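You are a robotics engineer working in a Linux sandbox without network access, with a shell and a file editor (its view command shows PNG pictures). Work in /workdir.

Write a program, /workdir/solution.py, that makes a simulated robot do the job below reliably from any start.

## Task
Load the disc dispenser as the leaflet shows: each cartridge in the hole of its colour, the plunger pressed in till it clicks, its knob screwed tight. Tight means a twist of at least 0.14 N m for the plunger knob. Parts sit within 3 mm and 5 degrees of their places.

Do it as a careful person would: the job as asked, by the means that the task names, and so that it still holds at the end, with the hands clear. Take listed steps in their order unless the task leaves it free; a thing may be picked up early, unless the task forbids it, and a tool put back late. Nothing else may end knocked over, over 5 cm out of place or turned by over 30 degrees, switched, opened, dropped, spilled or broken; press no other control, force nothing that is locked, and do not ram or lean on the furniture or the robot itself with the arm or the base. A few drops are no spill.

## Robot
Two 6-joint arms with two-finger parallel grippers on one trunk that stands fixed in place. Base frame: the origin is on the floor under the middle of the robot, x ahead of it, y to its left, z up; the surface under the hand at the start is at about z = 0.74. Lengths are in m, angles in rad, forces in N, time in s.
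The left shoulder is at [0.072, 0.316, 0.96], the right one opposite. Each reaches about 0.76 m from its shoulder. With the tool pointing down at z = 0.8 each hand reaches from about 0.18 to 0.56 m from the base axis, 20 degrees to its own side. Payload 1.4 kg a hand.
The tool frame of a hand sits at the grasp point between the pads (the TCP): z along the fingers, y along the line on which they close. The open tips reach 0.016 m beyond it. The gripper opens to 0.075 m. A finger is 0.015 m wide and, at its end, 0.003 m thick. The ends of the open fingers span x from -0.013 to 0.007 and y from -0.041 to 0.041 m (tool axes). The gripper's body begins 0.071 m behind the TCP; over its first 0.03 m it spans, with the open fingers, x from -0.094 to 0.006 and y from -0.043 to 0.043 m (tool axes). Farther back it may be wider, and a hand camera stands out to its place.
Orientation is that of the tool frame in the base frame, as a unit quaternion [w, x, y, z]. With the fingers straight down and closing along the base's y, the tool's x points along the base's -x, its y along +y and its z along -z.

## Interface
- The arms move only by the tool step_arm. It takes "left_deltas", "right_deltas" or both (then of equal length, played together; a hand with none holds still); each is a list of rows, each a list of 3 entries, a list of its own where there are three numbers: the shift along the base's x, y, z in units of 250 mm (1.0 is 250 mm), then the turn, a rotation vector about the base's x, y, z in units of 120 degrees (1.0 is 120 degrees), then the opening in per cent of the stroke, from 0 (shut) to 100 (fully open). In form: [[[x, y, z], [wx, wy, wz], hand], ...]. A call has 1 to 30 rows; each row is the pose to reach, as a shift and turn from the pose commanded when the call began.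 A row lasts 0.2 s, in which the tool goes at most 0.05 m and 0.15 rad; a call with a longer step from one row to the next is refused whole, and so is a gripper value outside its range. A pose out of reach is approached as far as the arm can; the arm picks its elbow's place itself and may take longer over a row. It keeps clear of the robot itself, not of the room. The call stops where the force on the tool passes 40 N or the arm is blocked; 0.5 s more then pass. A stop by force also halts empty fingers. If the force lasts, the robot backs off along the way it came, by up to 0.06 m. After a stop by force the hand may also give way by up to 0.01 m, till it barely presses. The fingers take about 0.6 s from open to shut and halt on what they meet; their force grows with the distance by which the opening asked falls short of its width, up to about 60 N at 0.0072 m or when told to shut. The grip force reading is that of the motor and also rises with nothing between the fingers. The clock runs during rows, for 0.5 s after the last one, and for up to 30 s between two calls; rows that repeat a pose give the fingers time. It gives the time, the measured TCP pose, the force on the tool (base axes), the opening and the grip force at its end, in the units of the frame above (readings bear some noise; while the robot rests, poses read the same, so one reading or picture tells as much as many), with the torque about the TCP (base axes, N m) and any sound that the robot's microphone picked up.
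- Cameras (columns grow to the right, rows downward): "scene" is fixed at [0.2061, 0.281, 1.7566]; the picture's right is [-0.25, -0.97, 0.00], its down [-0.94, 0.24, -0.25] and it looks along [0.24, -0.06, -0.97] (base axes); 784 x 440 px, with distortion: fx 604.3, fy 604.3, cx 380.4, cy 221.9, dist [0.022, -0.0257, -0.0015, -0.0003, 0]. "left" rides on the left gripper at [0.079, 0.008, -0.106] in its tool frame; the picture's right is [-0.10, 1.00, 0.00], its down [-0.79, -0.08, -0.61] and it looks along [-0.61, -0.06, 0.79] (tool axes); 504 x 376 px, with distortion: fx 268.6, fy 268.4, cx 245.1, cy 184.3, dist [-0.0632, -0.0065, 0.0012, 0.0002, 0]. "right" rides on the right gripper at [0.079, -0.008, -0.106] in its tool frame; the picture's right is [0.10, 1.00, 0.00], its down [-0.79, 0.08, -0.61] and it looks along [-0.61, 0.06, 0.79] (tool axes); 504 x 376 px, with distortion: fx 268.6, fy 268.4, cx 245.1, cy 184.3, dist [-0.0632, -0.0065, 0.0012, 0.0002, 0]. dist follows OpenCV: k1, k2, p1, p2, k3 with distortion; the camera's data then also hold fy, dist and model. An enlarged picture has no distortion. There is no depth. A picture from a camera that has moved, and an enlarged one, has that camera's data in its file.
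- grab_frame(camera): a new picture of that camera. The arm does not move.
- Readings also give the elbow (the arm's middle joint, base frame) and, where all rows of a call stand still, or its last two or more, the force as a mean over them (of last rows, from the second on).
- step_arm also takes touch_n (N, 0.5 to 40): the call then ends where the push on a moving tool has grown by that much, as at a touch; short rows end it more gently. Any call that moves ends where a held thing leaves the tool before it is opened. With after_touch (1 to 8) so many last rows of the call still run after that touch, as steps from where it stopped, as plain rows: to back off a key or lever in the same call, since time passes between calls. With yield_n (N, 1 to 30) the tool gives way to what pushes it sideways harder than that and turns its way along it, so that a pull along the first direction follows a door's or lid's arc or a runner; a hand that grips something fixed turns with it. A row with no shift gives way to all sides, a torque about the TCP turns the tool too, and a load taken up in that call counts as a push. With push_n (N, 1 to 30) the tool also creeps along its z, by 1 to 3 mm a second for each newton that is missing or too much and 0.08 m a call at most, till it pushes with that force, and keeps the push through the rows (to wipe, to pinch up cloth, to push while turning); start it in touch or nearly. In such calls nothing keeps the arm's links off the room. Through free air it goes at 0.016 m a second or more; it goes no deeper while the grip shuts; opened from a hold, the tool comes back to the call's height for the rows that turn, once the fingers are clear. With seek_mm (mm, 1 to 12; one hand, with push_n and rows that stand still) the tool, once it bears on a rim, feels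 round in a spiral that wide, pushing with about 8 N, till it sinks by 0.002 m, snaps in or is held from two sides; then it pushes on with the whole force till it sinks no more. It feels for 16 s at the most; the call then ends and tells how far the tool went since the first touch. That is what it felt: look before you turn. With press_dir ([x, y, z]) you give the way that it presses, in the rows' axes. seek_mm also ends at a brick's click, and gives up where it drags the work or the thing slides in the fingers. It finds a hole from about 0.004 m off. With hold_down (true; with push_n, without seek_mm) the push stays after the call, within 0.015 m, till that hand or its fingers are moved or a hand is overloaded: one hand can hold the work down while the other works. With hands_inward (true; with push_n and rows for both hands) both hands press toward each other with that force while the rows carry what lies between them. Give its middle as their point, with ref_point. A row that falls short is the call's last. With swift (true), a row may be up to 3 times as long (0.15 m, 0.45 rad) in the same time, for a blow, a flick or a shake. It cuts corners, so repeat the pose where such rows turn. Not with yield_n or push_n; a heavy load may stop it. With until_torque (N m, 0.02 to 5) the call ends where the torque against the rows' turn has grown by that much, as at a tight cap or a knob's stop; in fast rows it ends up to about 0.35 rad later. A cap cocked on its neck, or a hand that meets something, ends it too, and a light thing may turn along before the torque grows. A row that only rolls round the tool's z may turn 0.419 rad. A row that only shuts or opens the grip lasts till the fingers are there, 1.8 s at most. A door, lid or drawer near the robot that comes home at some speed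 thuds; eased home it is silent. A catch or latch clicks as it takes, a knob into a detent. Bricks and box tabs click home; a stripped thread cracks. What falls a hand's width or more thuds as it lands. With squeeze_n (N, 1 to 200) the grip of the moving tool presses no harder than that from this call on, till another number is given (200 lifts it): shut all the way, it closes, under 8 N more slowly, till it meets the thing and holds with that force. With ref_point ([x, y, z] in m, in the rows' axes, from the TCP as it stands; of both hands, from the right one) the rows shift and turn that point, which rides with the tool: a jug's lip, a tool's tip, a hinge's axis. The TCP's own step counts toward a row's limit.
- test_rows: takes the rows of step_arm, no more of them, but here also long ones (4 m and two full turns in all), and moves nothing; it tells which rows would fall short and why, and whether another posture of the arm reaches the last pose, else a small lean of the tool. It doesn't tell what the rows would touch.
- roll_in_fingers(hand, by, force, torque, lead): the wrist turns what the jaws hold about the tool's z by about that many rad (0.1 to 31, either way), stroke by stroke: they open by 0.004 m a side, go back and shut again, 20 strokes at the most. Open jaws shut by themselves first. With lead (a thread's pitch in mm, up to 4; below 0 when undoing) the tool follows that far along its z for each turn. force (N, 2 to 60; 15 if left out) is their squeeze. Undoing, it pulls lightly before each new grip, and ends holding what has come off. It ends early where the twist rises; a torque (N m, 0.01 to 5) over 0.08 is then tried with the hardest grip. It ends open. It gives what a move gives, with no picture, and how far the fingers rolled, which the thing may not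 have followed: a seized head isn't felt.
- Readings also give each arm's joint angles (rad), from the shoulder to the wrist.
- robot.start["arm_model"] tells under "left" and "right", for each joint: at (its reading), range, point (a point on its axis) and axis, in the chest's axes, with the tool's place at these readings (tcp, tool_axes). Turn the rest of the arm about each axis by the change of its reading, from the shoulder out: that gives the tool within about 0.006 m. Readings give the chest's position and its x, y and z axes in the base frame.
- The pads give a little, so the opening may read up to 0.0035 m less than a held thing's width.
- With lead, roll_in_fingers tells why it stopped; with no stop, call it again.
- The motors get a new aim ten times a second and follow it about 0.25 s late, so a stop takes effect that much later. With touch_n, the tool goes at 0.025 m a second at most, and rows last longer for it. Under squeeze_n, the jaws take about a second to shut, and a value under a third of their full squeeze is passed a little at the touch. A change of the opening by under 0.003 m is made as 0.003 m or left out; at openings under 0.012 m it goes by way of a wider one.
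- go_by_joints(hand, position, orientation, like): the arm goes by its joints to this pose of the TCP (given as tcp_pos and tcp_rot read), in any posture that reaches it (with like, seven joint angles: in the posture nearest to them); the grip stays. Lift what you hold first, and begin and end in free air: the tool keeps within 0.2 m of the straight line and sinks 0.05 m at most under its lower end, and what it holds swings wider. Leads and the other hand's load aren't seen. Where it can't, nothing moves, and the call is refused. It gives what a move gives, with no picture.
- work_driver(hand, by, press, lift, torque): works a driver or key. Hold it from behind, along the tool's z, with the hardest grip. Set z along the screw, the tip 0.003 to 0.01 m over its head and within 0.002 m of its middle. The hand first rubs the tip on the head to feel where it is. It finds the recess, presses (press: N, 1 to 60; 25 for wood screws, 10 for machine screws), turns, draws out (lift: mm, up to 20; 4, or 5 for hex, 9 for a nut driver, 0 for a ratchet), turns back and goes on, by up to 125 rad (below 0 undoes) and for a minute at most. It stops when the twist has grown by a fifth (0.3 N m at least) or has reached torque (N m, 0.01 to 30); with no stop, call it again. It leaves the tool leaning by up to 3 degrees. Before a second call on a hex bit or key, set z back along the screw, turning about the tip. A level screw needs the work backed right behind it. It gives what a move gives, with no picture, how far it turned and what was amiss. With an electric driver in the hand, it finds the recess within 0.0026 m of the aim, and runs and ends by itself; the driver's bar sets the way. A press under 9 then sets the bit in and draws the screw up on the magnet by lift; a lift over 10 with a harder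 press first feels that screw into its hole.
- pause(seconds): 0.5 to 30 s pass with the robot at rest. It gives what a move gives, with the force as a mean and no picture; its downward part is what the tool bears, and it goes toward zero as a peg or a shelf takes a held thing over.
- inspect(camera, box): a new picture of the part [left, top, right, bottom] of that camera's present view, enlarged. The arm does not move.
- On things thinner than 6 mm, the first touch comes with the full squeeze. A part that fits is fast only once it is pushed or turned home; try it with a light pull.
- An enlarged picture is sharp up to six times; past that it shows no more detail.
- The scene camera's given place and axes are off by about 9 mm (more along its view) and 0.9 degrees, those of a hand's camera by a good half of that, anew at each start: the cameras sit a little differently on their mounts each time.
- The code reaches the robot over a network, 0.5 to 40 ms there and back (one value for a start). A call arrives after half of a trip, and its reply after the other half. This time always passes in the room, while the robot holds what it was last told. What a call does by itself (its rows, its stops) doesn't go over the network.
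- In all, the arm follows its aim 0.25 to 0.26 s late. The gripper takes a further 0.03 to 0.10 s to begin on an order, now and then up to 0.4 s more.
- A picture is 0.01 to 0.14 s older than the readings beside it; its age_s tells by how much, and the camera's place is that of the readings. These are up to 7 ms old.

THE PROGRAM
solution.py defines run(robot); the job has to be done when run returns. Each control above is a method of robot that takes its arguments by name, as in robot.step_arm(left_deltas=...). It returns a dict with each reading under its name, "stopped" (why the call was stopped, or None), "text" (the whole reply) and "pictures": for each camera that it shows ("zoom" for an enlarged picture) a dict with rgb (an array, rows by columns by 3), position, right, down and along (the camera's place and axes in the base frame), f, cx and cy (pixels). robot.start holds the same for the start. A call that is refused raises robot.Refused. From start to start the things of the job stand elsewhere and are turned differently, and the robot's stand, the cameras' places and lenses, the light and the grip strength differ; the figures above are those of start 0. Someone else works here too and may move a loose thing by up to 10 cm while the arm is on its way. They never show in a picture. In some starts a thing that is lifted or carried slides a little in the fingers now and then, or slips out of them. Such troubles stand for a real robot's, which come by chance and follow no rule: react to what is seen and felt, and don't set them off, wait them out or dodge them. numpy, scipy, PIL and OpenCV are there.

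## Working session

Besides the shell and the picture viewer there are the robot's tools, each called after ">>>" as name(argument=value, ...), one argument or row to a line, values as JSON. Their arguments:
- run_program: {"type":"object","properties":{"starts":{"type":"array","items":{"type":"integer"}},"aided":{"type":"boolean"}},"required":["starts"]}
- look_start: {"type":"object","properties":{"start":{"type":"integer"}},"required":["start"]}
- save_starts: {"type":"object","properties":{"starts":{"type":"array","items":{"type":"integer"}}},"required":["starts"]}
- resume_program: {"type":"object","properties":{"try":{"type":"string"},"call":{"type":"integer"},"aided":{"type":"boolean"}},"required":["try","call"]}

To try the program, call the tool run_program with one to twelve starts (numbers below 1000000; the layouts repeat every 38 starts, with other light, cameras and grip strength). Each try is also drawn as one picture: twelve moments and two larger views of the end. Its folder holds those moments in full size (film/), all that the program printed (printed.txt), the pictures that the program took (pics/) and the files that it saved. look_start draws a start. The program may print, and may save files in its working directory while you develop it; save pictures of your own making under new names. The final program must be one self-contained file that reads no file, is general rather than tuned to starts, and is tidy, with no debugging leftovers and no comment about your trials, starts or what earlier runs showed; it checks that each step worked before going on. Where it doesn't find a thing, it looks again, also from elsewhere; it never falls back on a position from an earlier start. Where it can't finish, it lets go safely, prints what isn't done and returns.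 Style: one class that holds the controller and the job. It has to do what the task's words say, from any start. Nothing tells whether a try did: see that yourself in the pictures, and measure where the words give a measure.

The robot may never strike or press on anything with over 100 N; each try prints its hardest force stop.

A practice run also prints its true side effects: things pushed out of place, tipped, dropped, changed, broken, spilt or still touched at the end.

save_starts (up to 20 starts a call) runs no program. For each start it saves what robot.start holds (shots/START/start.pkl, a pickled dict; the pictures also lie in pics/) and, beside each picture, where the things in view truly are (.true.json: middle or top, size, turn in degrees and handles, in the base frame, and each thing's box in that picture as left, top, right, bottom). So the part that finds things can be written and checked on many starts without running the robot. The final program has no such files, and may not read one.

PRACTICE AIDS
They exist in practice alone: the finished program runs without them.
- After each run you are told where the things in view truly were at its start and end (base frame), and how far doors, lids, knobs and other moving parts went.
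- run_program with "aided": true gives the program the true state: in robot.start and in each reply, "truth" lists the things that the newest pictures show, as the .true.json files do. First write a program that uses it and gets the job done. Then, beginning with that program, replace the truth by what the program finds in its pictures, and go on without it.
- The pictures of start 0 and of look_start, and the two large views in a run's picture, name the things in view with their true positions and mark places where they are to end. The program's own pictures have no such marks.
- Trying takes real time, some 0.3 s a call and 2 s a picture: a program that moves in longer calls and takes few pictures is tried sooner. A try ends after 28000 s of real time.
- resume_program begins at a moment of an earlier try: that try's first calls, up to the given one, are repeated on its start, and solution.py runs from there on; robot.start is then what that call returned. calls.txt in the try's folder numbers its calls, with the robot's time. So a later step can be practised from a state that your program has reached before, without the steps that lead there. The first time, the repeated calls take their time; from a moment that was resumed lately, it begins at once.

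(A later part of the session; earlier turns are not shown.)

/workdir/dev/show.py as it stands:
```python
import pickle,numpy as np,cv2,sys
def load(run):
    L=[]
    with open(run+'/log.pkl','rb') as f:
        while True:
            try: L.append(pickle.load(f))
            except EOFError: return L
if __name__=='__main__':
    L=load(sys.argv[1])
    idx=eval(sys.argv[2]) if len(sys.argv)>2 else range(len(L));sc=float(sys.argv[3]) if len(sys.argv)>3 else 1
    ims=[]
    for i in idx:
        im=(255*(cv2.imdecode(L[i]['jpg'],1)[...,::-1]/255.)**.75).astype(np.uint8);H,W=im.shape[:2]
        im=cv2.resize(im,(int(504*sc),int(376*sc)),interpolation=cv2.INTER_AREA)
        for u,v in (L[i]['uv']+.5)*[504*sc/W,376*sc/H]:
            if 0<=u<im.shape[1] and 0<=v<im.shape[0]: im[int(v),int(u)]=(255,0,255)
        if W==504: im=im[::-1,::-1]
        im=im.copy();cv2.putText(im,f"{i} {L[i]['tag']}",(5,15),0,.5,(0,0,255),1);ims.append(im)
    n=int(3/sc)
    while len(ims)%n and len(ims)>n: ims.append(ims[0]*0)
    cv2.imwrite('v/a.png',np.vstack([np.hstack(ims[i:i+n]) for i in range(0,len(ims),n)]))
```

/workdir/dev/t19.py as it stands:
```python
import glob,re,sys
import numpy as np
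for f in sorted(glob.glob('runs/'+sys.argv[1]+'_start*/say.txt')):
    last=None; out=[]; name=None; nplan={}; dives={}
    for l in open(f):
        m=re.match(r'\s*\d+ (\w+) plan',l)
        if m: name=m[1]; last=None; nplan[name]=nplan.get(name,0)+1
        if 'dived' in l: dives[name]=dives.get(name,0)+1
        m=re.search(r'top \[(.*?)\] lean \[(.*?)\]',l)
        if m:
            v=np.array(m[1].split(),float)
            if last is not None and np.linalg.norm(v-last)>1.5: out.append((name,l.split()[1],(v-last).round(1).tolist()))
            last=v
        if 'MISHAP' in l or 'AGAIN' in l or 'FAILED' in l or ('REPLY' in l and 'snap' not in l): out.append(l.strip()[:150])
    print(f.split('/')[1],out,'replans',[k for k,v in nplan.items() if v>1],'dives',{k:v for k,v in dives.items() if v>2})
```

>>> run_program(
  starts=[100,101,102,103,104,105,106,107,108,109,110,111],
)

```text
start 100: the program ran to its end; ended at 974 s after 831 calls; force stops 0; side effects: none; picture: runs/028_start100/film.png
truly, at the start (base frame, m): dispenser body middle [0.505, 0.041, 0.782], turned 98.0 degrees; disc cartridge middle [0.475, 0.227, 0.787], turned -79.0 degrees; disc cartridge middle [0.422, 0.263, 0.787], turned -79.0 degrees; disc cartridge middle [0.483, 0.183, 0.787], turned -79.0 degrees; disc cartridge middle [0.439, 0.175, 0.787], turned -79.0 degrees; disc cartridge middle [0.467, 0.271, 0.787], turned -79.0 degrees; disc cartridge middle [0.431, 0.219, 0.787], turned -79.0 degrees; dispenser plunger middle [0.587, -0.118, 0.803], turned -117.0 degrees; plunger knob middle [0.608, -0.263, 0.755], turned -19.0 degrees; cartridge block middle [0.453, 0.223, 0.757], turned -79.0 degrees; plunger block middle [0.587, -0.118, 0.76],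 turned -117.0 degrees
truly, at the end (base frame, m): dispenser body middle [0.496, 0.033, 0.782], turned 84.0 degrees; disc cartridge middle [0.483, 0.063, 0.812], turned -112.0 degrees; disc cartridge middle [0.463, 0.036, 0.812], turned -123.0 degrees; disc cartridge middle [0.477, 0.006, 0.812], turned -111.0 degrees; disc cartridge middle [0.51, 0.003, 0.812], turned -87.0 degrees; disc cartridge middle [0.529, 0.03, 0.812], turned -118.0 degrees; disc cartridge middle [0.515, 0.06, 0.812], turned -108.0 degrees; dispenser plunger middle [0.496, 0.033, 0.833], turned -112.0 degrees; plunger knob middle [0.496, 0.033, 0.895], turned -13.0 degrees; cartridge block middle [0.453, 0.223, 0.757], turned -79.0 degrees

start 101: the program ran to its end; ended at 912 s after 829 calls; force stops 0; side effects: none; picture: runs/028_start101/film.png
truly, at the start (base frame, m): dispenser body middle [0.533, 0.098, 0.782], turned -101.0 degrees; disc cartridge middle [0.394, 0.128, 0.787], turned -76.0 degrees; disc cartridge middle [0.34, 0.16, 0.787], turned -76.0 degrees; disc cartridge middle [0.405, 0.084, 0.787], turned -76.0 degrees; disc cartridge middle [0.362, 0.073, 0.787], turned -76.0 degrees; disc cartridge middle [0.384, 0.171, 0.787], turned -76.0 degrees; disc cartridge middle [0.351, 0.117, 0.787], turned -76.0 degrees; dispenser plunger middle [0.573, -0.114, 0.803], turned -85.0 degrees; plunger knob middle [0.492, -0.055, 0.755], turned -125.0 degrees; cartridge block middle [0.373, 0.122, 0.757], turned -76.0 degrees; plunger block middle [0.573, -0.114, 0.76], turned -85.0 degrees
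truly, at the end (base frame, m): dispenser body middle [0.532, 0.098, 0.782], turned -102.0 degrees; disc cartridge middle [0.542, 0.067, 0.812], turned -77.0 degrees; disc cartridge middle [0.564, 0.092, 0.812], turned -73.0 degrees; disc cartridge middle [0.554, 0.123, 0.812], turned -65.0 degrees; disc cartridge middle [0.522, 0.13, 0.812], turned -70.0 degrees; disc cartridge middle [0.5, 0.106, 0.812], turned -90.0 degrees; disc cartridge middle [0.51, 0.074, 0.812], turned -72.0 degrees; dispenser plunger middle [0.532, 0.098, 0.833], turned -67.0 degrees; plunger knob middle [0.532, 0.098, 0.895], turned -109.0 degrees; cartridge block middle [0.373, 0.122, 0.757], turned -76.0 degrees; rotor bucket middle [0.315, -0.84, 0.773], turned -90.0 degrees

start 102: the program ran to its end; ended at 1001 s after 853 calls; force stops 0; side effects: none; picture: runs/028_start102/film.png
truly, at the start (base frame, m): dispenser body middle [0.537, -0.065, 0.782], turned -61.0 degrees; disc cartridge middle [0.534, 0.134, 0.787], turned -82.0 degrees; disc cartridge middle [0.484, 0.172, 0.787], turned -82.0 degrees; disc cartridge middle [0.541, 0.089, 0.787], turned -82.0 degrees; disc cartridge middle [0.496, 0.083, 0.787], turned -82.0 degrees; disc cartridge middle [0.528, 0.178, 0.787], turned -82.0 degrees; disc cartridge middle [0.49, 0.127, 0.787], turned -82.0 degrees; dispenser plunger middle [0.583, -0.229, 0.803], turned -77.0 degrees; plunger knob middle [0.358, -0.127, 0.755], turned 157.0 degrees; cartridge block middle [0.512, 0.13, 0.757], turned -82.0 degrees; plunger block middle [0.583, -0.229, 0.76], turned -77.0 degrees
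truly, at the end (base frame, m): dispenser body middle [0.537, -0.065, 0.782], turned -61.0 degrees; disc cartridge middle [0.566, -0.082, 0.812], turned -93.0 degrees; disc cartridge middle [0.566, -0.049, 0.812], turned -73.0 degrees; disc cartridge middle [0.538, -0.031, 0.812], turned -92.0 degrees; disc cartridge middle [0.509, -0.048, 0.812], turned -103.0 degrees; disc cartridge middle [0.508, -0.081, 0.812], turned -107.0 degrees; disc cartridge middle [0.536, -0.098, 0.812], turned -104.0 degrees; dispenser plunger middle [0.537, -0.065, 0.833], turned -59.0 degrees; plunger knob middle [0.537, -0.065, 0.895], turned 152.0 degrees; cartridge block middle [0.512, 0.13, 0.757], turned -82.0 degrees

start 103: the program ran to its end; ended at 898 s after 806 calls; force stops 0; side effects: none; picture: runs/028_start103/film.png
truly, at the start (base frame, m): dispenser body middle [0.523, -0.02, 0.782], turned -169.0 degrees; disc cartridge middle [0.401, 0.133, 0.787], turned -79.0 degrees; disc cartridge middle [0.348, 0.169, 0.787], turned -79.0 degrees; disc cartridge middle [0.41, 0.089, 0.787], turned -79.0 degrees; disc cartridge middle [0.365, 0.08, 0.787], turned -79.0 degrees; disc cartridge middle [0.392, 0.177, 0.787], turned -79.0 degrees; disc cartridge middle [0.357, 0.124, 0.787], turned -79.0 degrees; dispenser plunger middle [0.502, -0.205, 0.803], turned -124.0 degrees; plunger knob middle [0.595, -0.314, 0.755], turned 129.0 degrees; plunger block middle [0.502, -0.205, 0.76], turned -124.0 degrees; cartridge block middle [0.379, 0.129, 0.757], turned -79.0 degrees
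truly, at the end (base frame, m): dispenser body middle [0.523, -0.02, 0.782], turned -169.0 degrees; disc cartridge middle [0.499, -0.041, 0.812], turned -121.0 degrees; disc cartridge middle [0.53, -0.052, 0.812], turned -111.0 degrees; disc cartridge middle [0.555, -0.03, 0.812], turned -99.0 degrees; disc cartridge middle [0.548, 0.003, 0.812], turned -84.0 degrees; disc cartridge middle [0.517, 0.013, 0.812], turned -101.0 degrees; disc cartridge middle [0.492, -0.009, 0.812], turned -111.0 degrees; dispenser plunger middle [0.523, -0.02, 0.833], turned -105.0 degrees; plunger knob middle [0.523, -0.02, 0.895], turned 163.0 degrees; cartridge block middle [0.379, 0.129, 0.757], turned -79.0 degrees; plunger block middle [0.502, -0.205, 0.76], turned -124.0 degrees

start 104: the program ran to its end; ended at 908 s after 813 calls; force stops 0; side effects: none; picture: runs/028_start104/film.png
truly, at the start (base frame, m): dispenser body middle [0.408, -0.127, 0.782], turned 25.0 degrees; disc cartridge middle [0.57, 0.105, 0.787], turned -77.0 degrees; disc cartridge middle [0.516, 0.138, 0.787], turned -77.0 degrees; disc cartridge middle [0.581, 0.061, 0.787], turned -77.0 degrees; disc cartridge middle [0.537, 0.051, 0.787], turned -77.0 degrees; disc cartridge middle [0.56, 0.149, 0.787], turned -77.0 degrees; disc cartridge middle [0.526, 0.094, 0.787], turned -77.0 degrees; dispenser plunger middle [0.564, -0.314, 0.803], turned -125.0 degrees; plunger knob middle [0.598, -0.149, 0.755], turned 27.0 degrees; cartridge block middle [0.548, 0.1, 0.757], turned -77.0 degrees; plunger block middle [0.564, -0.314, 0.76], turned -125.0 degrees
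truly, at the end (base frame, m): dispenser body middle [0.405, -0.125, 0.782], turned 20.0 degrees; disc cartridge middle [0.426, -0.1, 0.812], turned -100.0 degrees; disc cartridge middle [0.393, -0.094, 0.812], turned -113.0 degrees; disc cartridge middle [0.372, -0.12, 0.812], turned -121.0 degrees; disc cartridge middle [0.384, -0.15, 0.812], turned -100.0 degrees; disc cartridge middle [0.416, -0.157, 0.812], turned -117.0 degrees; disc cartridge middle [0.437, -0.131, 0.812], turned -98.0 degrees; dispenser plunger middle [0.405, -0.125, 0.833], turned -102.0 degrees; plunger knob middle [0.405, -0.125, 0.895], turned 22.0 degrees; plunger block middle [0.563, -0.314, 0.76], turned -125.0 degrees; cartridge block middle [0.548, 0.1, 0.757], turned -77.0 degrees

start 105: the program ran to its end; ended at 1037 s after 903 calls; force stops 0; side effects: none; picture: runs/028_start105/film.png
truly, at the start (base frame, m): dispenser body middle [0.577, -0.018, 0.782], turned 16.0 degrees; disc cartridge middle [0.585, 0.241, 0.787], turned -105.0 degrees; disc cartridge middle [0.553, 0.296, 0.787], turned -105.0 degrees; disc cartridge middle [0.574, 0.197, 0.787], turned -105.0 degrees; disc cartridge middle [0.53, 0.209, 0.787], turned -105.0 degrees; disc cartridge middle [0.597, 0.284, 0.787], turned -105.0 degrees; disc cartridge middle [0.542, 0.252, 0.787], turned -105.0 degrees; dispenser plunger middle [0.456, -0.128, 0.803], turned -86.0 degrees; plunger knob middle [0.451, -0.281, 0.755], turned -56.0 degrees; plunger block middle [0.456, -0.128, 0.76], turned -86.0 degrees
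truly, at the end (base frame, m): dispenser body middle [0.576, -0.019, 0.782], turned 14.0 degrees; disc cartridge middle [0.568, 0.013, 0.812], turned -137.0 degrees; disc cartridge middle [0.544, -0.01, 0.812], turned -138.0 degrees; disc cartridge middle [0.553, -0.042, 0.812], turned -151.0 degrees; disc cartridge middle [0.584, -0.051, 0.812], turned -130.0 degrees; disc cartridge middle [0.609, -0.027, 0.812], turned -134.0 degrees; dispenser plunger middle [0.576, -0.019, 0.833], turned -81.0 degrees; plunger knob middle [0.576, -0.019, 0.895], turned -31.0 degrees; cartridge block middle [0.564, 0.246, 0.757], turned -105.0 degrees

start 106: the program ran to its end; ended at 1059 s after 930 calls; force stops 0; side effects: none; picture: runs/028_start106/film.png
truly, at the start (base frame, m): dispenser body middle [0.574, 0.092, 0.782], turned -96.0 degrees; disc cartridge middle [0.487, 0.272, 0.787], turned -63.0 degrees; disc cartridge middle [0.426, 0.292, 0.787], turned -63.0 degrees; disc cartridge middle [0.507, 0.232, 0.787], turned -63.0 degrees; disc cartridge middle [0.467, 0.212, 0.787], turned -63.0 degrees; disc cartridge middle [0.467, 0.313, 0.787], turned -63.0 degrees; disc cartridge middle [0.447, 0.252, 0.787], turned -63.0 degrees; dispenser plunger middle [0.434, 0.017, 0.803], turned -111.0 degrees; plunger knob middle [0.605, -0.277, 0.755], turned -75.0 degrees; cartridge block middle [0.467, 0.262, 0.757], turned -63.0 degrees; plunger block middle [0.434, 0.017, 0.76], turned -111.0 degrees
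truly, at the end (base frame, m): dispenser body middle [0.564, 0.085, 0.782], turned -111.0 degrees; disc cartridge middle [0.568, 0.052, 0.812], turned -99.0 degrees; disc cartridge middle [0.594, 0.073, 0.812], turned -61.0 degrees; disc cartridge middle [0.589, 0.106, 0.812], turned -98.0 degrees; disc cartridge middle [0.558, 0.118, 0.812], turned -96.0 degrees; disc cartridge middle [0.532, 0.097, 0.812], turned -103.0 degrees; disc cartridge middle [0.538, 0.065, 0.812], turned -97.0 degrees; dispenser plunger middle [0.564, 0.085, 0.833], turned -110.0 degrees; plunger knob middle [0.564, 0.085, 0.895], turned -23.0 degrees; cartridge block middle [0.467, 0.262, 0.757], turned -63.0 degrees

start 107: the program ran to its end; ended at 911 s after 824 calls; force stops 0; side effects: none; picture: runs/028_start107/film.png
truly, at the start (base frame, m): dispenser body middle [0.423, -0.019, 0.782], turned -66.0 degrees; disc cartridge middle [0.566, 0.233, 0.787], turned -127.0 degrees; disc cartridge middle [0.557, 0.296, 0.787], turned -127.0 degrees; disc cartridge middle [0.539, 0.197, 0.787], turned -127.0 degrees; disc cartridge middle [0.503, 0.224, 0.787], turned -127.0 degrees; disc cartridge middle [0.593, 0.269, 0.787], turned -127.0 degrees; disc cartridge middle [0.53, 0.26, 0.787], turned -127.0 degrees; dispenser plunger middle [0.641, -0.121, 0.803], turned -73.0 degrees; plunger knob middle [0.627, 0.101, 0.755], turned -116.0 degrees
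truly, at the end (base frame, m): dispenser body middle [0.423, -0.019, 0.782], turned -67.0 degrees; disc cartridge middle [0.449, -0.038, 0.812], turned 178.0 degrees; disc cartridge middle [0.453, -0.005, 0.812], turned 175.0 degrees; disc cartridge middle [0.427, 0.014, 0.812], turned -155.0 degrees; disc cartridge middle [0.397, 0.002, 0.812], turned 180.0 degrees; disc cartridge middle [0.392, -0.031, 0.812], turned -168.0 degrees; disc cartridge middle [0.419, -0.051, 0.812], turned -167.0 degrees; dispenser plunger middle [0.423, -0.019, 0.833], turned -53.0 degrees; plunger knob middle [0.423, -0.019, 0.895], turned -140.0 degrees; cartridge block middle [0.548, 0.247, 0.757], turned -127.0 degrees

start 108: the program ran to its end; ended at 926 s after 858 calls; force stops 0; side effects: none; picture: runs/028_start108/film.png
truly, at the start (base frame, m): dispenser body middle [0.387, 0.045, 0.782], turned -167.0 degrees; disc cartridge middle [0.588, 0.127, 0.787], turned -95.0 degrees; disc cartridge middle [0.548, 0.176, 0.787], turned -95.0 degrees; disc cartridge middle [0.584, 0.082, 0.787], turned -95.0 degrees; disc cartridge middle [0.539, 0.087, 0.787], turned -95.0 degrees; disc cartridge middle [0.592, 0.172, 0.787], turned -95.0 degrees; disc cartridge middle [0.543, 0.131, 0.787], turned -95.0 degrees; dispenser plunger middle [0.445, -0.191, 0.803], turned -125.0 degrees; plunger knob middle [0.447, -0.334, 0.755], turned 176.0 degrees; plunger block middle [0.445, -0.191, 0.76], turned -125.0 degrees; cartridge block middle [0.566, 0.129, 0.757], turned -95.0 degrees
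truly, at the end (base frame, m): dispenser body middle [0.384, 0.047, 0.782], turned -173.0 degrees; disc cartridge middle [0.358, 0.027, 0.812], turned -126.0 degrees; disc cartridge middle [0.388, 0.015, 0.812], turned -128.0 degrees; disc cartridge middle [0.414, 0.034, 0.812], turned -115.0 degrees; disc cartridge middle [0.41, 0.067, 0.812], turned -111.0 degrees; disc cartridge middle [0.38, 0.08, 0.812], turned -124.0 degrees; disc cartridge middle [0.353, 0.06, 0.812], turned -121.0 degrees; dispenser plunger middle [0.384, 0.047, 0.833], turned -99.0 degrees; plunger knob middle [0.384, 0.047, 0.895], turned -137.0 degrees; plunger block middle [0.445, -0.191, 0.76], turned -125.0 degrees; cartridge block middle [0.566, 0.129, 0.757], turned -95.0 degrees

start 109: the program ran to its end; ended at 894 s after 798 calls; force stops 0; side effects: none; picture: runs/028_start109/film.png
truly, at the start (base frame, m): dispenser body middle [0.431, 0.005, 0.782], turned -162.0 degrees; disc cartridge middle [0.482, 0.187, 0.787], turned -98.0 degrees; disc cartridge middle [0.443, 0.237, 0.787], turned -98.0 degrees; disc cartridge middle [0.476, 0.142, 0.787], turned -98.0 degrees; disc cartridge middle [0.431, 0.148, 0.787], turned -98.0 degrees; disc cartridge middle [0.488, 0.231, 0.787], turned -98.0 degrees; disc cartridge middle [0.437, 0.192, 0.787], turned -98.0 degrees; dispenser plunger middle [0.432, -0.171, 0.803], turned -70.0 degrees; plunger knob middle [0.612, -0.255, 0.755], turned -44.0 degrees; plunger block middle [0.432, -0.171, 0.76], turned -70.0 degrees; cartridge block middle [0.46, 0.189, 0.757], turned -98.0 degrees
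truly, at the end (base frame, m): dispenser body middle [0.426, 0.008, 0.782], turned -169.0 degrees; disc cartridge middle [0.401, -0.014, 0.812], turned -112.0 degrees; disc cartridge middle [0.432, -0.024, 0.812], turned -136.0 degrees; disc cartridge middle [0.457, -0.003, 0.812], turned -112.0 degrees; disc cartridge middle [0.451, 0.03, 0.812], turned -127.0 degrees; disc cartridge middle [0.42, 0.04, 0.812], turned -133.0 degrees; disc cartridge middle [0.395, 0.019, 0.812], turned -130.0 degrees; dispenser plunger middle [0.426, 0.008, 0.833], turned -57.0 degrees; plunger knob middle [0.426, 0.008, 0.895], turned -16.0 degrees; cartridge block middle [0.46, 0.189, 0.757], turned -98.0 degrees; plunger block middle [0.432, -0.171, 0.76], turned -70.0 degrees

start 110: the program ran to its end; ended at 862 s after 790 calls; force stops 0; side effects: none; picture: runs/028_start110/film.png
truly, at the start (base frame, m): dispenser body middle [0.358, -0.014, 0.782], turned -11.0 degrees; disc cartridge middle [0.45, 0.161, 0.787], turned -102.0 degrees; disc cartridge middle [0.415, 0.214, 0.787], turned -102.0 degrees; disc cartridge middle [0.441, 0.117, 0.787], turned -102.0 degrees; disc cartridge middle [0.397, 0.126, 0.787], turned -102.0 degrees; disc cartridge middle [0.459, 0.205, 0.787], turned -102.0 degrees; disc cartridge middle [0.406, 0.17, 0.787], turned -102.0 degrees; dispenser plunger middle [0.437, -0.229, 0.803], turned -114.0 degrees; plunger knob middle [0.527, -0.057, 0.755], turned 106.0 degrees; plunger block middle [0.437, -0.229, 0.76], turned -114.0 degrees; cartridge block middle [0.428, 0.165, 0.757], turned -102.0 degrees
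truly, at the end (base frame, m): dispenser body middle [0.358, -0.014, 0.782], turned -11.0 degrees; disc cartridge middle [0.389, -0.003, 0.812], turned -144.0 degrees; disc cartridge middle [0.364, 0.019, 0.812], turned -151.0 degrees; disc cartridge middle [0.333, 0.008, 0.812], turned -124.0 degrees; disc cartridge middle [0.327, -0.025, 0.812], turned -136.0 degrees; disc cartridge middle [0.352, -0.046, 0.812], turned -139.0 degrees; disc cartridge middle [0.383, -0.036, 0.812], turned -148.0 degrees; dispenser plunger middle [0.358, -0.014, 0.833], turned -83.0 degrees; plunger knob middle [0.358, -0.014, 0.895], turned 123.0 degrees; cartridge block middle [0.428, 0.165, 0.757], turned -102.0 degrees; plunger block middle [0.437, -0.229, 0.76], turned -114.0 degrees

start 111: the program ran to its end; ended at 864 s after 801 calls; force stops 0; side effects: none; picture: runs/028_start111/film.png
truly, at the start (base frame, m): dispenser body middle [0.43, -0.062, 0.782], turned 73.0 degrees; disc cartridge middle [0.452, 0.141, 0.787], turned -90.0 degrees; disc cartridge middle [0.408, 0.187, 0.787], turned -90.0 degrees; disc cartridge middle [0.452, 0.096, 0.787], turned -90.0 degrees; disc cartridge middle [0.407, 0.097, 0.787], turned -90.0 degrees; disc cartridge middle [0.453, 0.186, 0.787], turned -90.0 degrees; disc cartridge middle [0.407, 0.142, 0.787], turned -90.0 degrees; dispenser plunger middle [0.59, -0.224, 0.803], turned -103.0 degrees; plunger knob middle [0.441, -0.178, 0.755], turned -95.0 degrees; cartridge block middle [0.43, 0.142, 0.757], turned -90.0 degrees
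truly, at the end (base frame, m): dispenser body middle [0.429, -0.059, 0.782], turned 68.0 degrees; disc cartridge middle [0.425, -0.026, 0.812], turned -115.0 degrees; disc cartridge middle [0.399, -0.047, 0.812], turned -124.0 degrees; disc cartridge middle [0.404, -0.08, 0.812], turned -116.0 degrees; disc cartridge middle [0.434, -0.092, 0.812], turned -125.0 degrees; disc cartridge middle [0.46, -0.072, 0.812], turned -132.0 degrees; disc cartridge middle [0.455, -0.039, 0.812], turned -111.0 degrees; dispenser plunger middle [0.429, -0.059, 0.833], turned -83.0 degrees; plunger knob middle [0.429, -0.059, 0.895], turned -83.0 degrees; cartridge block middle [0.43, 0.142, 0.757], turned -90.0 degrees
```

```bash
cd /workdir; python3 dev/t19.py 028; for s in 100 106 109 108; do echo == $s; grep -E "stroke|  body|gripped" runs/028_start$s/say.txt | tail -9 | cut -c1-260; done
```

```text
028_start100 ["389     REPLY 366 {'stopped': 'stopped in row 5 (right hand): the arm was blocked; the commanded pose is now the measured one'}"] replans [] dives {}
028_start101 [('yellow', 'sunk', [1.5, 0.0, 2.6]), ('red', 'sunk', [1.5, 0.0, 2.4]), "378     REPLY 384 {'stopped': 'stopped in row 5 (right hand): the arm was blocked; the commanded pose is now the measured one'}", "383     REPLY 386 {'stopped': 'stopped in row 8 (right hand): the arm was blocked; the commanded pose is now the measured one'}"] replans [] dives {}
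028_start102 ['197   MISHAP the red part is not between the fingers call 175'] replans ['green', 'yellow', 'red'] dives {}
028_start103 [] replans [] dives {}
028_start104 [] replans ['red'] dives {}
028_start105 ['249   MISHAP the purple part and its place are not both in sight call 230', "413     REPLY 399 {'stopped': 'stopped in row 5 (left hand): the arm was blocked; the commanded pose is now the measured one'}", "418     REPLY 401 {'stopped': 'stopped in row 8 (left hand): the arm was blocked; the commanded pose is now the measured one'}"] replans [] dives {}
028_start106 [('knob', 'down', [-1.2, 0.0, -1.1]), '446   AGAIN knob'] replans ['knob'] dives {}
028_start107 [] replans [] dives {}
028_start108 [] replans [] dives {}
028_start109 [] replans [] dives {}
028_start110 [] replans [] dives {}
028_start111 [] replans [] dives {}
== 100
 907   gripped 3 [-1.8  1.  -1.5] 0.0386
 907   body [0.5086 0.0411 0.8256] 124.7
 914   stroke 9 [0.27, (0.21,), '3.2'] call 783
 924   gripped 1 [-0.5 -0.5 -0.6] 0.0384
 924   body [0.505  0.0359 0.8261] 121.2
 936   stroke 12 [0.29, (0.17,), '2.7', 0.21, (0.16,), '5.8'] call 802
 950   gripped 3 [-0.5  0.3 -0.5] 0.039
 950   body [0.5017 0.0334 0.8263] 115.3
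 962   stroke 15 [0.33, (0.3,), '0.3', 0.57, (0.53,), '0.6'] call 825
== 106
 996   gripped 3 [-0.7 -1.4 -0.1] 0.0387
 996   body [0.5774 0.0915 0.8267] -66.4
1003   stroke 9 [0.19, (0.2,), '7.6'] call 886
1014   gripped 1 [-0.6  0.6  1. ] 0.0384
1014   body [0.5717 0.0877 0.8263] -74.1
1030   stroke 12 [0.32, (0.23,), '0.2', 0.33, (0.27,), '1.7', 0.27, (0.24,), '4.4'] call 910
1041   gripped 1 [-0.8 -0.4 -0.1] 0.0389
1041   body [0.5684 0.085  0.8256] -78.3
1048   stroke 15 [0.63, (0.58,), '3.1'] call 924
== 109
 773   gripped 1 [-1.9  1.5 -0.5] 0.0388
 773   body [0.4338 0.0095 0.8261] -133.9
 798   stroke 9 [0.06, '0.0', 0.08, '0.1', 0.06, '0.1', 0.1, '0.1', 0.09, '0.1', 0.05, '0.3', 0.0, '0.1', 0.11, '0.1', 0.07, '0.1', 0.08, '0.0', 0.07, '-0.0', 0.06, '0.2', 0.03, '0.5'] call 722
 815   gripped 1 [-1.   2.1  1.3] 0.0392
 815   body [0.4338 0.0097 0.8264] -134.5
 860   stroke 9 [0.05, '-0.0', 0.09, '0.1', 0.1, '0.0', 0.1, '0.1', 0.09, '0.1', 0.08, '0.1', 0.08, '0.0', 0.04, '0.1', 0.19, (0.16,), '0.0', 0.16, (0.21,), '0.2', 0.26, (0.26,), '0.1', 0.25, (0.21,), '0.2', 0.24, (0.22,), '1.8', 0.23, (0.22,), '4.9'] call 778
 875   gripped 1 [-1.2  0.3 -1.8] 0.0388
 875   body [0.4304 0.0112 0.8261] -139.6
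 882   stroke 12 [0.48, (0.43,), '0.1'] call 792
== 108
 813   gripped 0 [-1.4 -0.7 -0.1] 0.0387
 813   body [0.387  0.0481 0.825 ] -138.0
 839   stroke 9 [0.09, '-0.2', 0.05, '-0.2', 0.09, '-0.2', 0.08, '-0.2', 0.08, '-0.2', 0.07, '-0.2', 0.05, '-0.2', 0.1, '-0.2', 0.07, '-0.3', 0.07, '-0.3', 0.05, '-0.2', 0.08, '-0.2', 0.06, '-0.1'] call 790
 856   gripped 1 [0.6 2.5 0.2] 0.0387
 856   body [0.3856 0.0497 0.826 ] -138.1
 884   stroke 9 [0.09, '-0.1', 0.04, '-0.0', 0.09, '-0.0', 0.08, '-0.0', 0.07, '0.0', 0.08, '0.0', 0.08, '-0.0', 0.08, '-0.0', 0.13, '-0.1', 0.18, (0.17,), '0.3', 0.16, (0.12,), '4.2'] call 828
 898   gripped 1 [0.6 0.3 1.3] 0.0387
 898   body [0.3839 0.0501 0.8258] -142.6
 914   stroke 12 [0.24, (0.24,), '-0.2', 0.28, (0.21,), '-0.2', 0.48, (0.46,), '0.1'] call 852
```

```bash
cd /workdir; sed -n 1,50p runs/028_start102/say.txt | cut -c1-180; echo; grep -n -B8 -A14 MISHAP runs/028_start105/say.txt | cut -c1-180; echo; grep -A4 "red plan" runs/028_start104/say.txt | cut -c1-150;  grep -B14 -A12 AGAIN runs/028_start106/say.txt | cut -c1-180
```

```text
   8   aim off by left [-3.  0.  3. -1.  2.  1.] [[-24. -50.  45. -38. -39. -42.]]
  17   aim off by right [ 2.  2. -2.  3.  2. -3.] [[-25. -48.  47. -39. -39. -40.]]
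  40 cal right 5 [ 0.   0.1  0.2  0.9 -0.6  3.7] [ 4.4  4.6 -0.4] res 1.3 0.51 body [ 0.5402 -0.0645  0.8256]
  63 cal left 5 [ 0.   0.1  0.2 -1.5 -2.7  1.6] [-5.7  9.  -0.7] res 1.8 0.58 body [ 0.5338 -0.068   0.824 ]
  68     wide #22
  76     wide #87
  87     wide #119
  87 green plan (1.3, 'right', 50)
  90 green plan (1.4, 'right', 50)
 103   gripped 1 [-0.   0.2 -1.6] 0.0128
 108   lifted top [-6.3  0.2  0.2] lean [0.9 0.2] #129
 114   over top [-6.2  0.3 -0.1] lean [0.4 0.1] #131
 118     trim 0 [-0.5  1.3 -9. ] [1.7 2.5 1.6] top [-6.1  0.3 -0. ] lean [-0.4 -0.3] #135
 120     trim 1 [ -5.1  -1.7 -12.2] [-3.  -0.5 -1.8] top [-6.1  0.3 -0. ] lean [-1.4 -1. ] #137
 121     trim 2 [ -2.2  -0.1 -10.2] [-0.1  1.   0.3] top [-6.1  0.3 -0. ] lean [-0.8 -0.6] #139
 123     trim 3 [ -2.1  -0.7 -10.3] [0.  0.5 0.2] top [-6.2  0.3 -0. ] lean [-0.8 -0.6] #141
 125   dived 0.3 8.0 [-0.2  0.4  7.1] top [-6.1  0.4 -0. ] lean [0.2 0.1] #143
 127   sunk 26.8 top [-6.1  0.3 -0. ] lean [ 0.2 -0.4] #146
 130   sunk -0.5 top [-6.1  0.3 -0. ] lean [-0.2 -0.4] #149
 134   placed 0.2
 134 yellow plan (2.2, 'right', 50)
 139 yellow plan (2.2, 'right', 55)
 150   gripped 0 [-0.7  2.2 -0.1] 0.0128
 155   lifted top [-10.8   0.2   0.2] lean [-0.  -0.5] #159
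 162   over top [-11.    0.1   0.4] lean [0.7 0.3] #161
 166     trim 0 [-0.5 -0.7 -7.4] [ 1.2 -0.1  0.4] top [-11.    0.1   0.4] lean [-0.1 -0.6] #165
 168     trim 1 [-2.  -1.2 -8.2] [-0.3 -0.6 -0.5] top [-11.    0.1   0.4] lean [-0.6 -0.7] #167
 170   dived 0.3 8.0 [ 0.5 -0.5  8.4] top [-11.    0.1   0.4] lean [ 0.9 -0.3] #169
 172   sunk 26.7 top [-10.9   0.1   0.4] lean [-0.5 -0.4] #171
 175   sunk -0.2 top [-10.9   0.1   0.4] lean [-0.3 -0.2] #173
 179   placed -0.1
 179 red plan (1.9, 'right', 55)
 184 red plan (2.2, 'right', 55)
 197   MISHAP the red part is not between the fingers call 175
 212     wide #195
 212 red plan (2.4, 'right', 55)
 221 red plan (2.2, 'right', 55)
 234   gripped 1 [-0.5  1.9  1.9] 0.0128
 239   lifted top [-10.5   0.1  -1.2] lean [-0.8 -1.3] #209
 245   over top [-10.6   0.1  -1. ] lean [0.1 0.1] #211
 249     trim 0 [-0.9  1.2 -8.7] [1.3 2.1 1.4] top [-10.6   0.2  -1. ] lean [-0.4 -0.1] #215
 251     trim 1 [ -2.9  -1.  -10.7] [-0.8 -0.1 -0.6] top [-10.6   0.1  -1. ] lean [-0.8 -0.6] #217
 253   dived 0.3 8.0 [0.  0.1 8.2] top [-10.6   0.1  -1.1] lean [0.6 0. ] #219
 256   sunk 24.2 top [-10.6   0.1  -1.1] lean [ 0.  -0.1] #221
 258   sunk -0.2 top [-10.5   0.1  -1. ] lean [-0.6 -0.4] #224
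 262   placed 0.0
 262 purple plan (1.0, 'right', 45)
 276   gripped 0 [ 1.2 -0.2  0.1] 0.0128
 282   lifted top [-8.6  0.2 -1.1] lean [-0.7 -0.3] #236
 288   over top [-8.6  0.2 -1.1] lean [0.4 0.3] #238

40- 208   dived 0.3 8.0 [ 0.1 -0.2 11.2] top [-8.1 -0.4 -0.1] lean [ 0.9 -0.7] #182
41- 210   sunk 26.6 top [-8.1 -0.4 -0.1] lean [-0.1 -0.1] #185
42- 213   sunk -0.3 top [-8.1 -0.4 -0.1] lean [-0.4  0.3] #189
43- 216   placed -0.0
44- 216 purple plan (4.0, 'left', 60)
45- 233   gripped 1 [-0.2  0.3 -0.3] 0.0129
46- 238   lifted top [-8.6 -0.5  0. ] lean [-0.3 -0.3] #198
47- 245   over top [-8.7 -0.5  0.1] lean [0.1 0.3] #200
48: 249   MISHAP the purple part and its place are not both in sight call 230
49- 258   over top [-8.7 -0.4  0.2] lean [-0.   0.1] #210
50- 262     trim 0 [ 1.1 -1.1 -7.5] [ 3.  -2.2  3.1] top [-8.6 -0.5  0.2] lean [-0.3  0.5] #214
51- 264     trim 1 [ -2.5   1.3 -11.5] [-0.6  0.1 -0.5] top [-8.7 -0.5  0.2] lean [-1.1  0.9] #216
52- 265   dived 0.3 8.0 [ 0.6 -0.5  8.6] top [-8.7 -0.5  0.2] lean [ 0.4 -0.1] #218
53- 268   sunk 26.1 top [-8.7 -0.5  0.2] lean [-0.3  0.3] #220
54- 270   sunk 2.0 top [-8.7 -0.4  0.1] lean [-0.4  0.4] #223
55- 274   placed -0.3
56- 274 orange plan (1.8, 'left', 50)
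57- 290   gripped 1 [0.6 0.6 2.3] 0.0129
58- 295   lifted top [-10.2  -0.6  -2.1] lean [-1. -1.] #232
59- 302   over top [-10.4  -0.5  -1.9] lean [0.  0.1] #234
60- 306     trim 0 [-1.4 -1.5 -6.7] [-0.1 -2.4  0.6] top [-10.3  -0.5  -2. ] lean [-0.5  0.2] #238
61- 308     trim 1 [-0.7  0.9 -7.2] [ 0.6 -0.   0.3] top [-10.4  -0.5  -1.9] lean [-0.2  0.7] #240
62- 309   dived 0.3 8.0 [ 0.5 -0.1 10.2] top [-10.3  -0.5  -2. ] lean [0.6 0. ] #242

 179 red plan (0.3, 'left', 35)
 185 red plan (0.4, 'left', 35)
 196   gripped 0 [-0.5 -1.3 -0.4] 0.0129
 200   lifted top [-6.5 -0.1 -2.1] lean [-0.2  0.5] #162
 206   over top [-6.7 -0.1 -2. ] lean [ 0.2 -0.1] #164
 210     trim 0 [ -1.5   0.2 -10. ] [ 0.  -1.7  0.4] top [-6.7 -0.2 -2. ] lean [-0.3  0.3] #168
 382   dived 0.3 8.0 [-0.1 -0.1  4.1] top [-15.3  -0.2 -11.9] lean [ 0.9 -0.4] #386
 384   dived 0.3 12.0 [-0.   0.   7.9] top [-15.3  -0.2 -11.9] lean [ 1.1 -0.5] #388
 386   sunk 19.9 top [-15.4  -0.1 -11.9] lean [ 0.5 -0.3] #391
 389   sunk 5.8 top [-15.3  -0.1 -12. ] lean [-0.4  0.1] #394
 394     REPLY 397 {'heard': 'snap'}
 395   pressed 15 snap
 401   placed 0.0
 401 knob plan (11.6, 'right', 50)
 422   gripped 0 [-0.9  0.3 -1. ] 0.0384
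 427   lifted top [-8.6  0.5 -2.7] lean [-0.9  0.5] #407
 427   set down at [0.35  0.05  0.771]
 435     down [0.3471 0.0487 0.7969] top [-9.8  0.5 -3.8] lean [0.6 0.8] #409
 437     down [0.347  0.0504 0.7796] top [-9.7  0.5 -3.8] lean [0.5 0.3] #411
 439     down [0.3536 0.0556 0.7743] top [-9.7  0.5 -3.9] lean [-0.8 -1.3] #413
 446   AGAIN knob
 450     wide #415
 450 knob plan (1.3, 'left', 35)
 474   gripped 3 [-1.2  0.3 -2. ] 0.0384
 479   lifted top [-6.7 -0.2 -5. ] lean [-0.5  0.8] #436
 484   over top [-6.7 -0.2 -5. ] lean [0.1 0.1] #438
 488     trim 0 [-0.8 -1.6 -6. ] [-0.2 -1.8  0.2] top [-6.7 -0.2 -5.1] lean [-0.  -0.3] #444
 490     trim 1 [-2.7  0.3 -7.1] [-2.   0.1 -0.8] top [-6.7 -0.2 -5.1] lean [-0.5  0.1] #447
 492     trim 2 [ 0.1  0.2 -6. ] [ 0.8 -0.1  0.3] top [-6.7 -0.3 -5.1] lean [0.3 0.2] #450
 494   dived 0.3 8.0 [0.2 0.1 3.7] top [-6.6 -0.2 -5.1] lean [0.9 0.1] #453
 500   placed 5.6
 500 strokes left 1.7 40.0
 514   gripped 2 [ 0.9 -0.7 -1.3] 0.0385
```

```bash
cd /workdir; cat > dev/ls.py <<'E'
import pickle,numpy as np,sys
np.set_printoptions(precision=4,suppress=True,linewidth=170)
def load(f):
    L=[]
    with open(f,'rb') as h:
        while True:
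            try: L.append(pickle.load(h))
            except EOFError: return L
if __name__=='__main__':
    L=load(sys.argv[1]+'/log.pkl')
    for i,e in enumerate(L):
        if int(sys.argv[2])<=i<=int(sys.argv[3]): print(i,e['tag'],e['hand'],'call',e['call'],e['pose'][0] if 'pose' in e else '','tool',e['tool'][0])
E
python3 dev/ls.py runs/028_start102 118 126; python3 dev/ls.py runs/028_start102 174 196; python3 dev/ls.py runs/028_start105 199 210; python3 dev/show.py runs/028_start102 "[177,178,179,180,181,182,183,184,185,186]" 0.6; cp v/a.png v/b.png; python3 dev/show.py runs/028_start105 "[199,200,201,202,203,204,205,206,207,208]" 0.6
```

```text
118 knob 0.94 t76 left call 68 [ 0.3526 -0.1268  0.7698] tool [0.3996 0.0649 0.9425]
119 wide t87 right call 71  tool [ 0.4947 -0.1345  0.9511]
120 plunger 0.77 t87 right call 72 [ 0.5823 -0.2275  0.862 ] tool [ 0.4947 -0.1345  0.9511]
121 green 0.42 t90 right call 74 [0.5402 0.0892 0.829 ] tool [ 0.4303 -0.0018  0.9388]
122 green 0.78 t90 right call 74 [0.5445 0.0929 0.8314] tool [ 0.4303 -0.0018  0.9388]
123 green 0.80 t92 right call 76 [0.5437 0.0925 0.8316] tool [0.4427 0.0088 0.9401]
124 green 0.75 t97 right call 79 [0.5427 0.0927 0.8322] tool [0.5395 0.0897 0.8527]
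125 green 0.76 t99 right call 81 [0.5433 0.0934 0.8314] tool [0.5385 0.0893 0.8264]
126 green 0.74 t101 right call 83 [0.5435 0.0936 0.8309] tool [0.5402 0.0908 0.8256]
174 body 0.99 t179 right call 162 [ 0.5403 -0.062   0.8267] tool [ 0.5646 -0.0528  0.8794]
175 yellow 0.75 t179 right call 163 [ 0.5693 -0.0468  0.8557] tool [ 0.5646 -0.0528  0.8794]
176 red 0.38 t184 right call 166 [0.5327 0.133  0.8262] tool [0.3868 0.0433 0.9434]
177 red 0.40 t184 right call 166 [0.5346 0.1343 0.8251] tool [0.3868 0.0433 0.9434]
178 red 0.80 t184 right call 166 [0.5398 0.1376 0.8315] tool [0.3868 0.0433 0.9434]
179 red 0.57 t187 right call 168 [0.5385 0.1355 0.8308] tool [0.4392 0.0079 0.9373]
180 red 0.56 t187 right call 168 [0.5378 0.1345 0.8312] tool [0.4392 0.0079 0.9373]
181 red 0.27 t187 right call 168 [0.5431 0.1417 0.8312] tool [0.4392 0.0079 0.9373]
182 red 0.57 t187 right call 168 [0.5376 0.1344 0.8313] tool [0.4392 0.0079 0.9373]
183 red 0.56 t187 right call 168 [0.5378 0.1345 0.8312] tool [0.4392 0.0079 0.9373]
184 red 0.17 t187 right call 168 [0.5396 0.137  0.84  ] tool [0.4392 0.0079 0.9373]
185 red 0.40 t193 right call 171 [0.5379 0.1362 0.8322] tool [0.5351 0.1311 0.8511]
186 red 0.40 t193 right call 171 [0.5379 0.1362 0.8322] tool [0.5351 0.1311 0.8511]
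187 red 0.40 t193 right call 171 [0.5379 0.1361 0.8322] tool [0.5351 0.1311 0.8511]
188 red 0.30 t195 right call 173 [0.5364 0.1387 0.8314] tool [0.5331 0.132  0.824 ]
189 red 0.30 t195 right call 173 [0.5366 0.1389 0.8314] tool [0.5331 0.132  0.824 ]
190 red 0.30 t195 right call 173 [0.5366 0.1389 0.8314] tool [0.5331 0.132  0.824 ]
191 red 0.27 t197 right call 175 [0.5371 0.1389 0.8324] tool [0.5353 0.1336 0.8254]
192 red 0.27 t197 right call 175 [0.5371 0.139  0.8324] tool [0.5353 0.1336 0.8254]
193 red 0.27 t197 right call 175 [0.5371 0.139  0.8324] tool [0.5353 0.1336 0.8254]
194 body 0.99 t204 right call 181 [ 0.5406 -0.0648  0.8237] tool [ 0.455  -0.1087  0.9627]
195 wide t212 left call 184  tool [0.4204 0.1691 0.9444]
196 red 0.81 t212 left call 185 [0.5318 0.1316 0.8275] tool [0.4204 0.1691 0.9444]
199 purple 0.76 t242 left call 222 [ 0.4187 -0.0226  0.9612] tool [ 0.4143 -0.022   0.9537]
200 body 0.74 t242 left call 223 [ 0.5795 -0.0185  0.8249] tool [ 0.4143 -0.022   0.9537]
201 purple 0.77 t247 left call 226 [ 0.6136 -0.026   0.9306] tool [ 0.6093 -0.0256  0.9231]
202 body 0.47 t247 left call 227 [ 0.5797 -0.0208  0.8253] tool [ 0.6093 -0.0256  0.9231]
203 body 0.53 t247 left call 227 [0.5961 0.0012 0.8259] tool [ 0.6093 -0.0256  0.9231]
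204 purple 0.73 t249 left call 229 [ 0.6114 -0.0279  0.9204] tool [ 0.6071 -0.0275  0.9129]
205 body 0.48 t249 left call 230 [0.5956 0.0007 0.8263] tool [ 0.6071 -0.0275  0.9129]
206 body 0.49 t249 left call 230 [0.5957 0.0006 0.8261] tool [ 0.6071 -0.0275  0.9129]
207 body 0.15 t249 left call 230 [ 0.6247 -0.0103  0.8266] tool [ 0.6071 -0.0275  0.9129]
208 purple 0.77 t252 left call 232 [ 0.6118 -0.0278  0.9564] tool [ 0.6073 -0.0273  0.9489]
209 purple 0.78 t255 left call 234 [0.4466 0.0706 0.9629] tool [0.4431 0.0732 0.9555]
210 body 0.54 t255 left call 235 [ 0.5813 -0.0188  0.8256] tool [0.4431 0.0732 0.9555]
```

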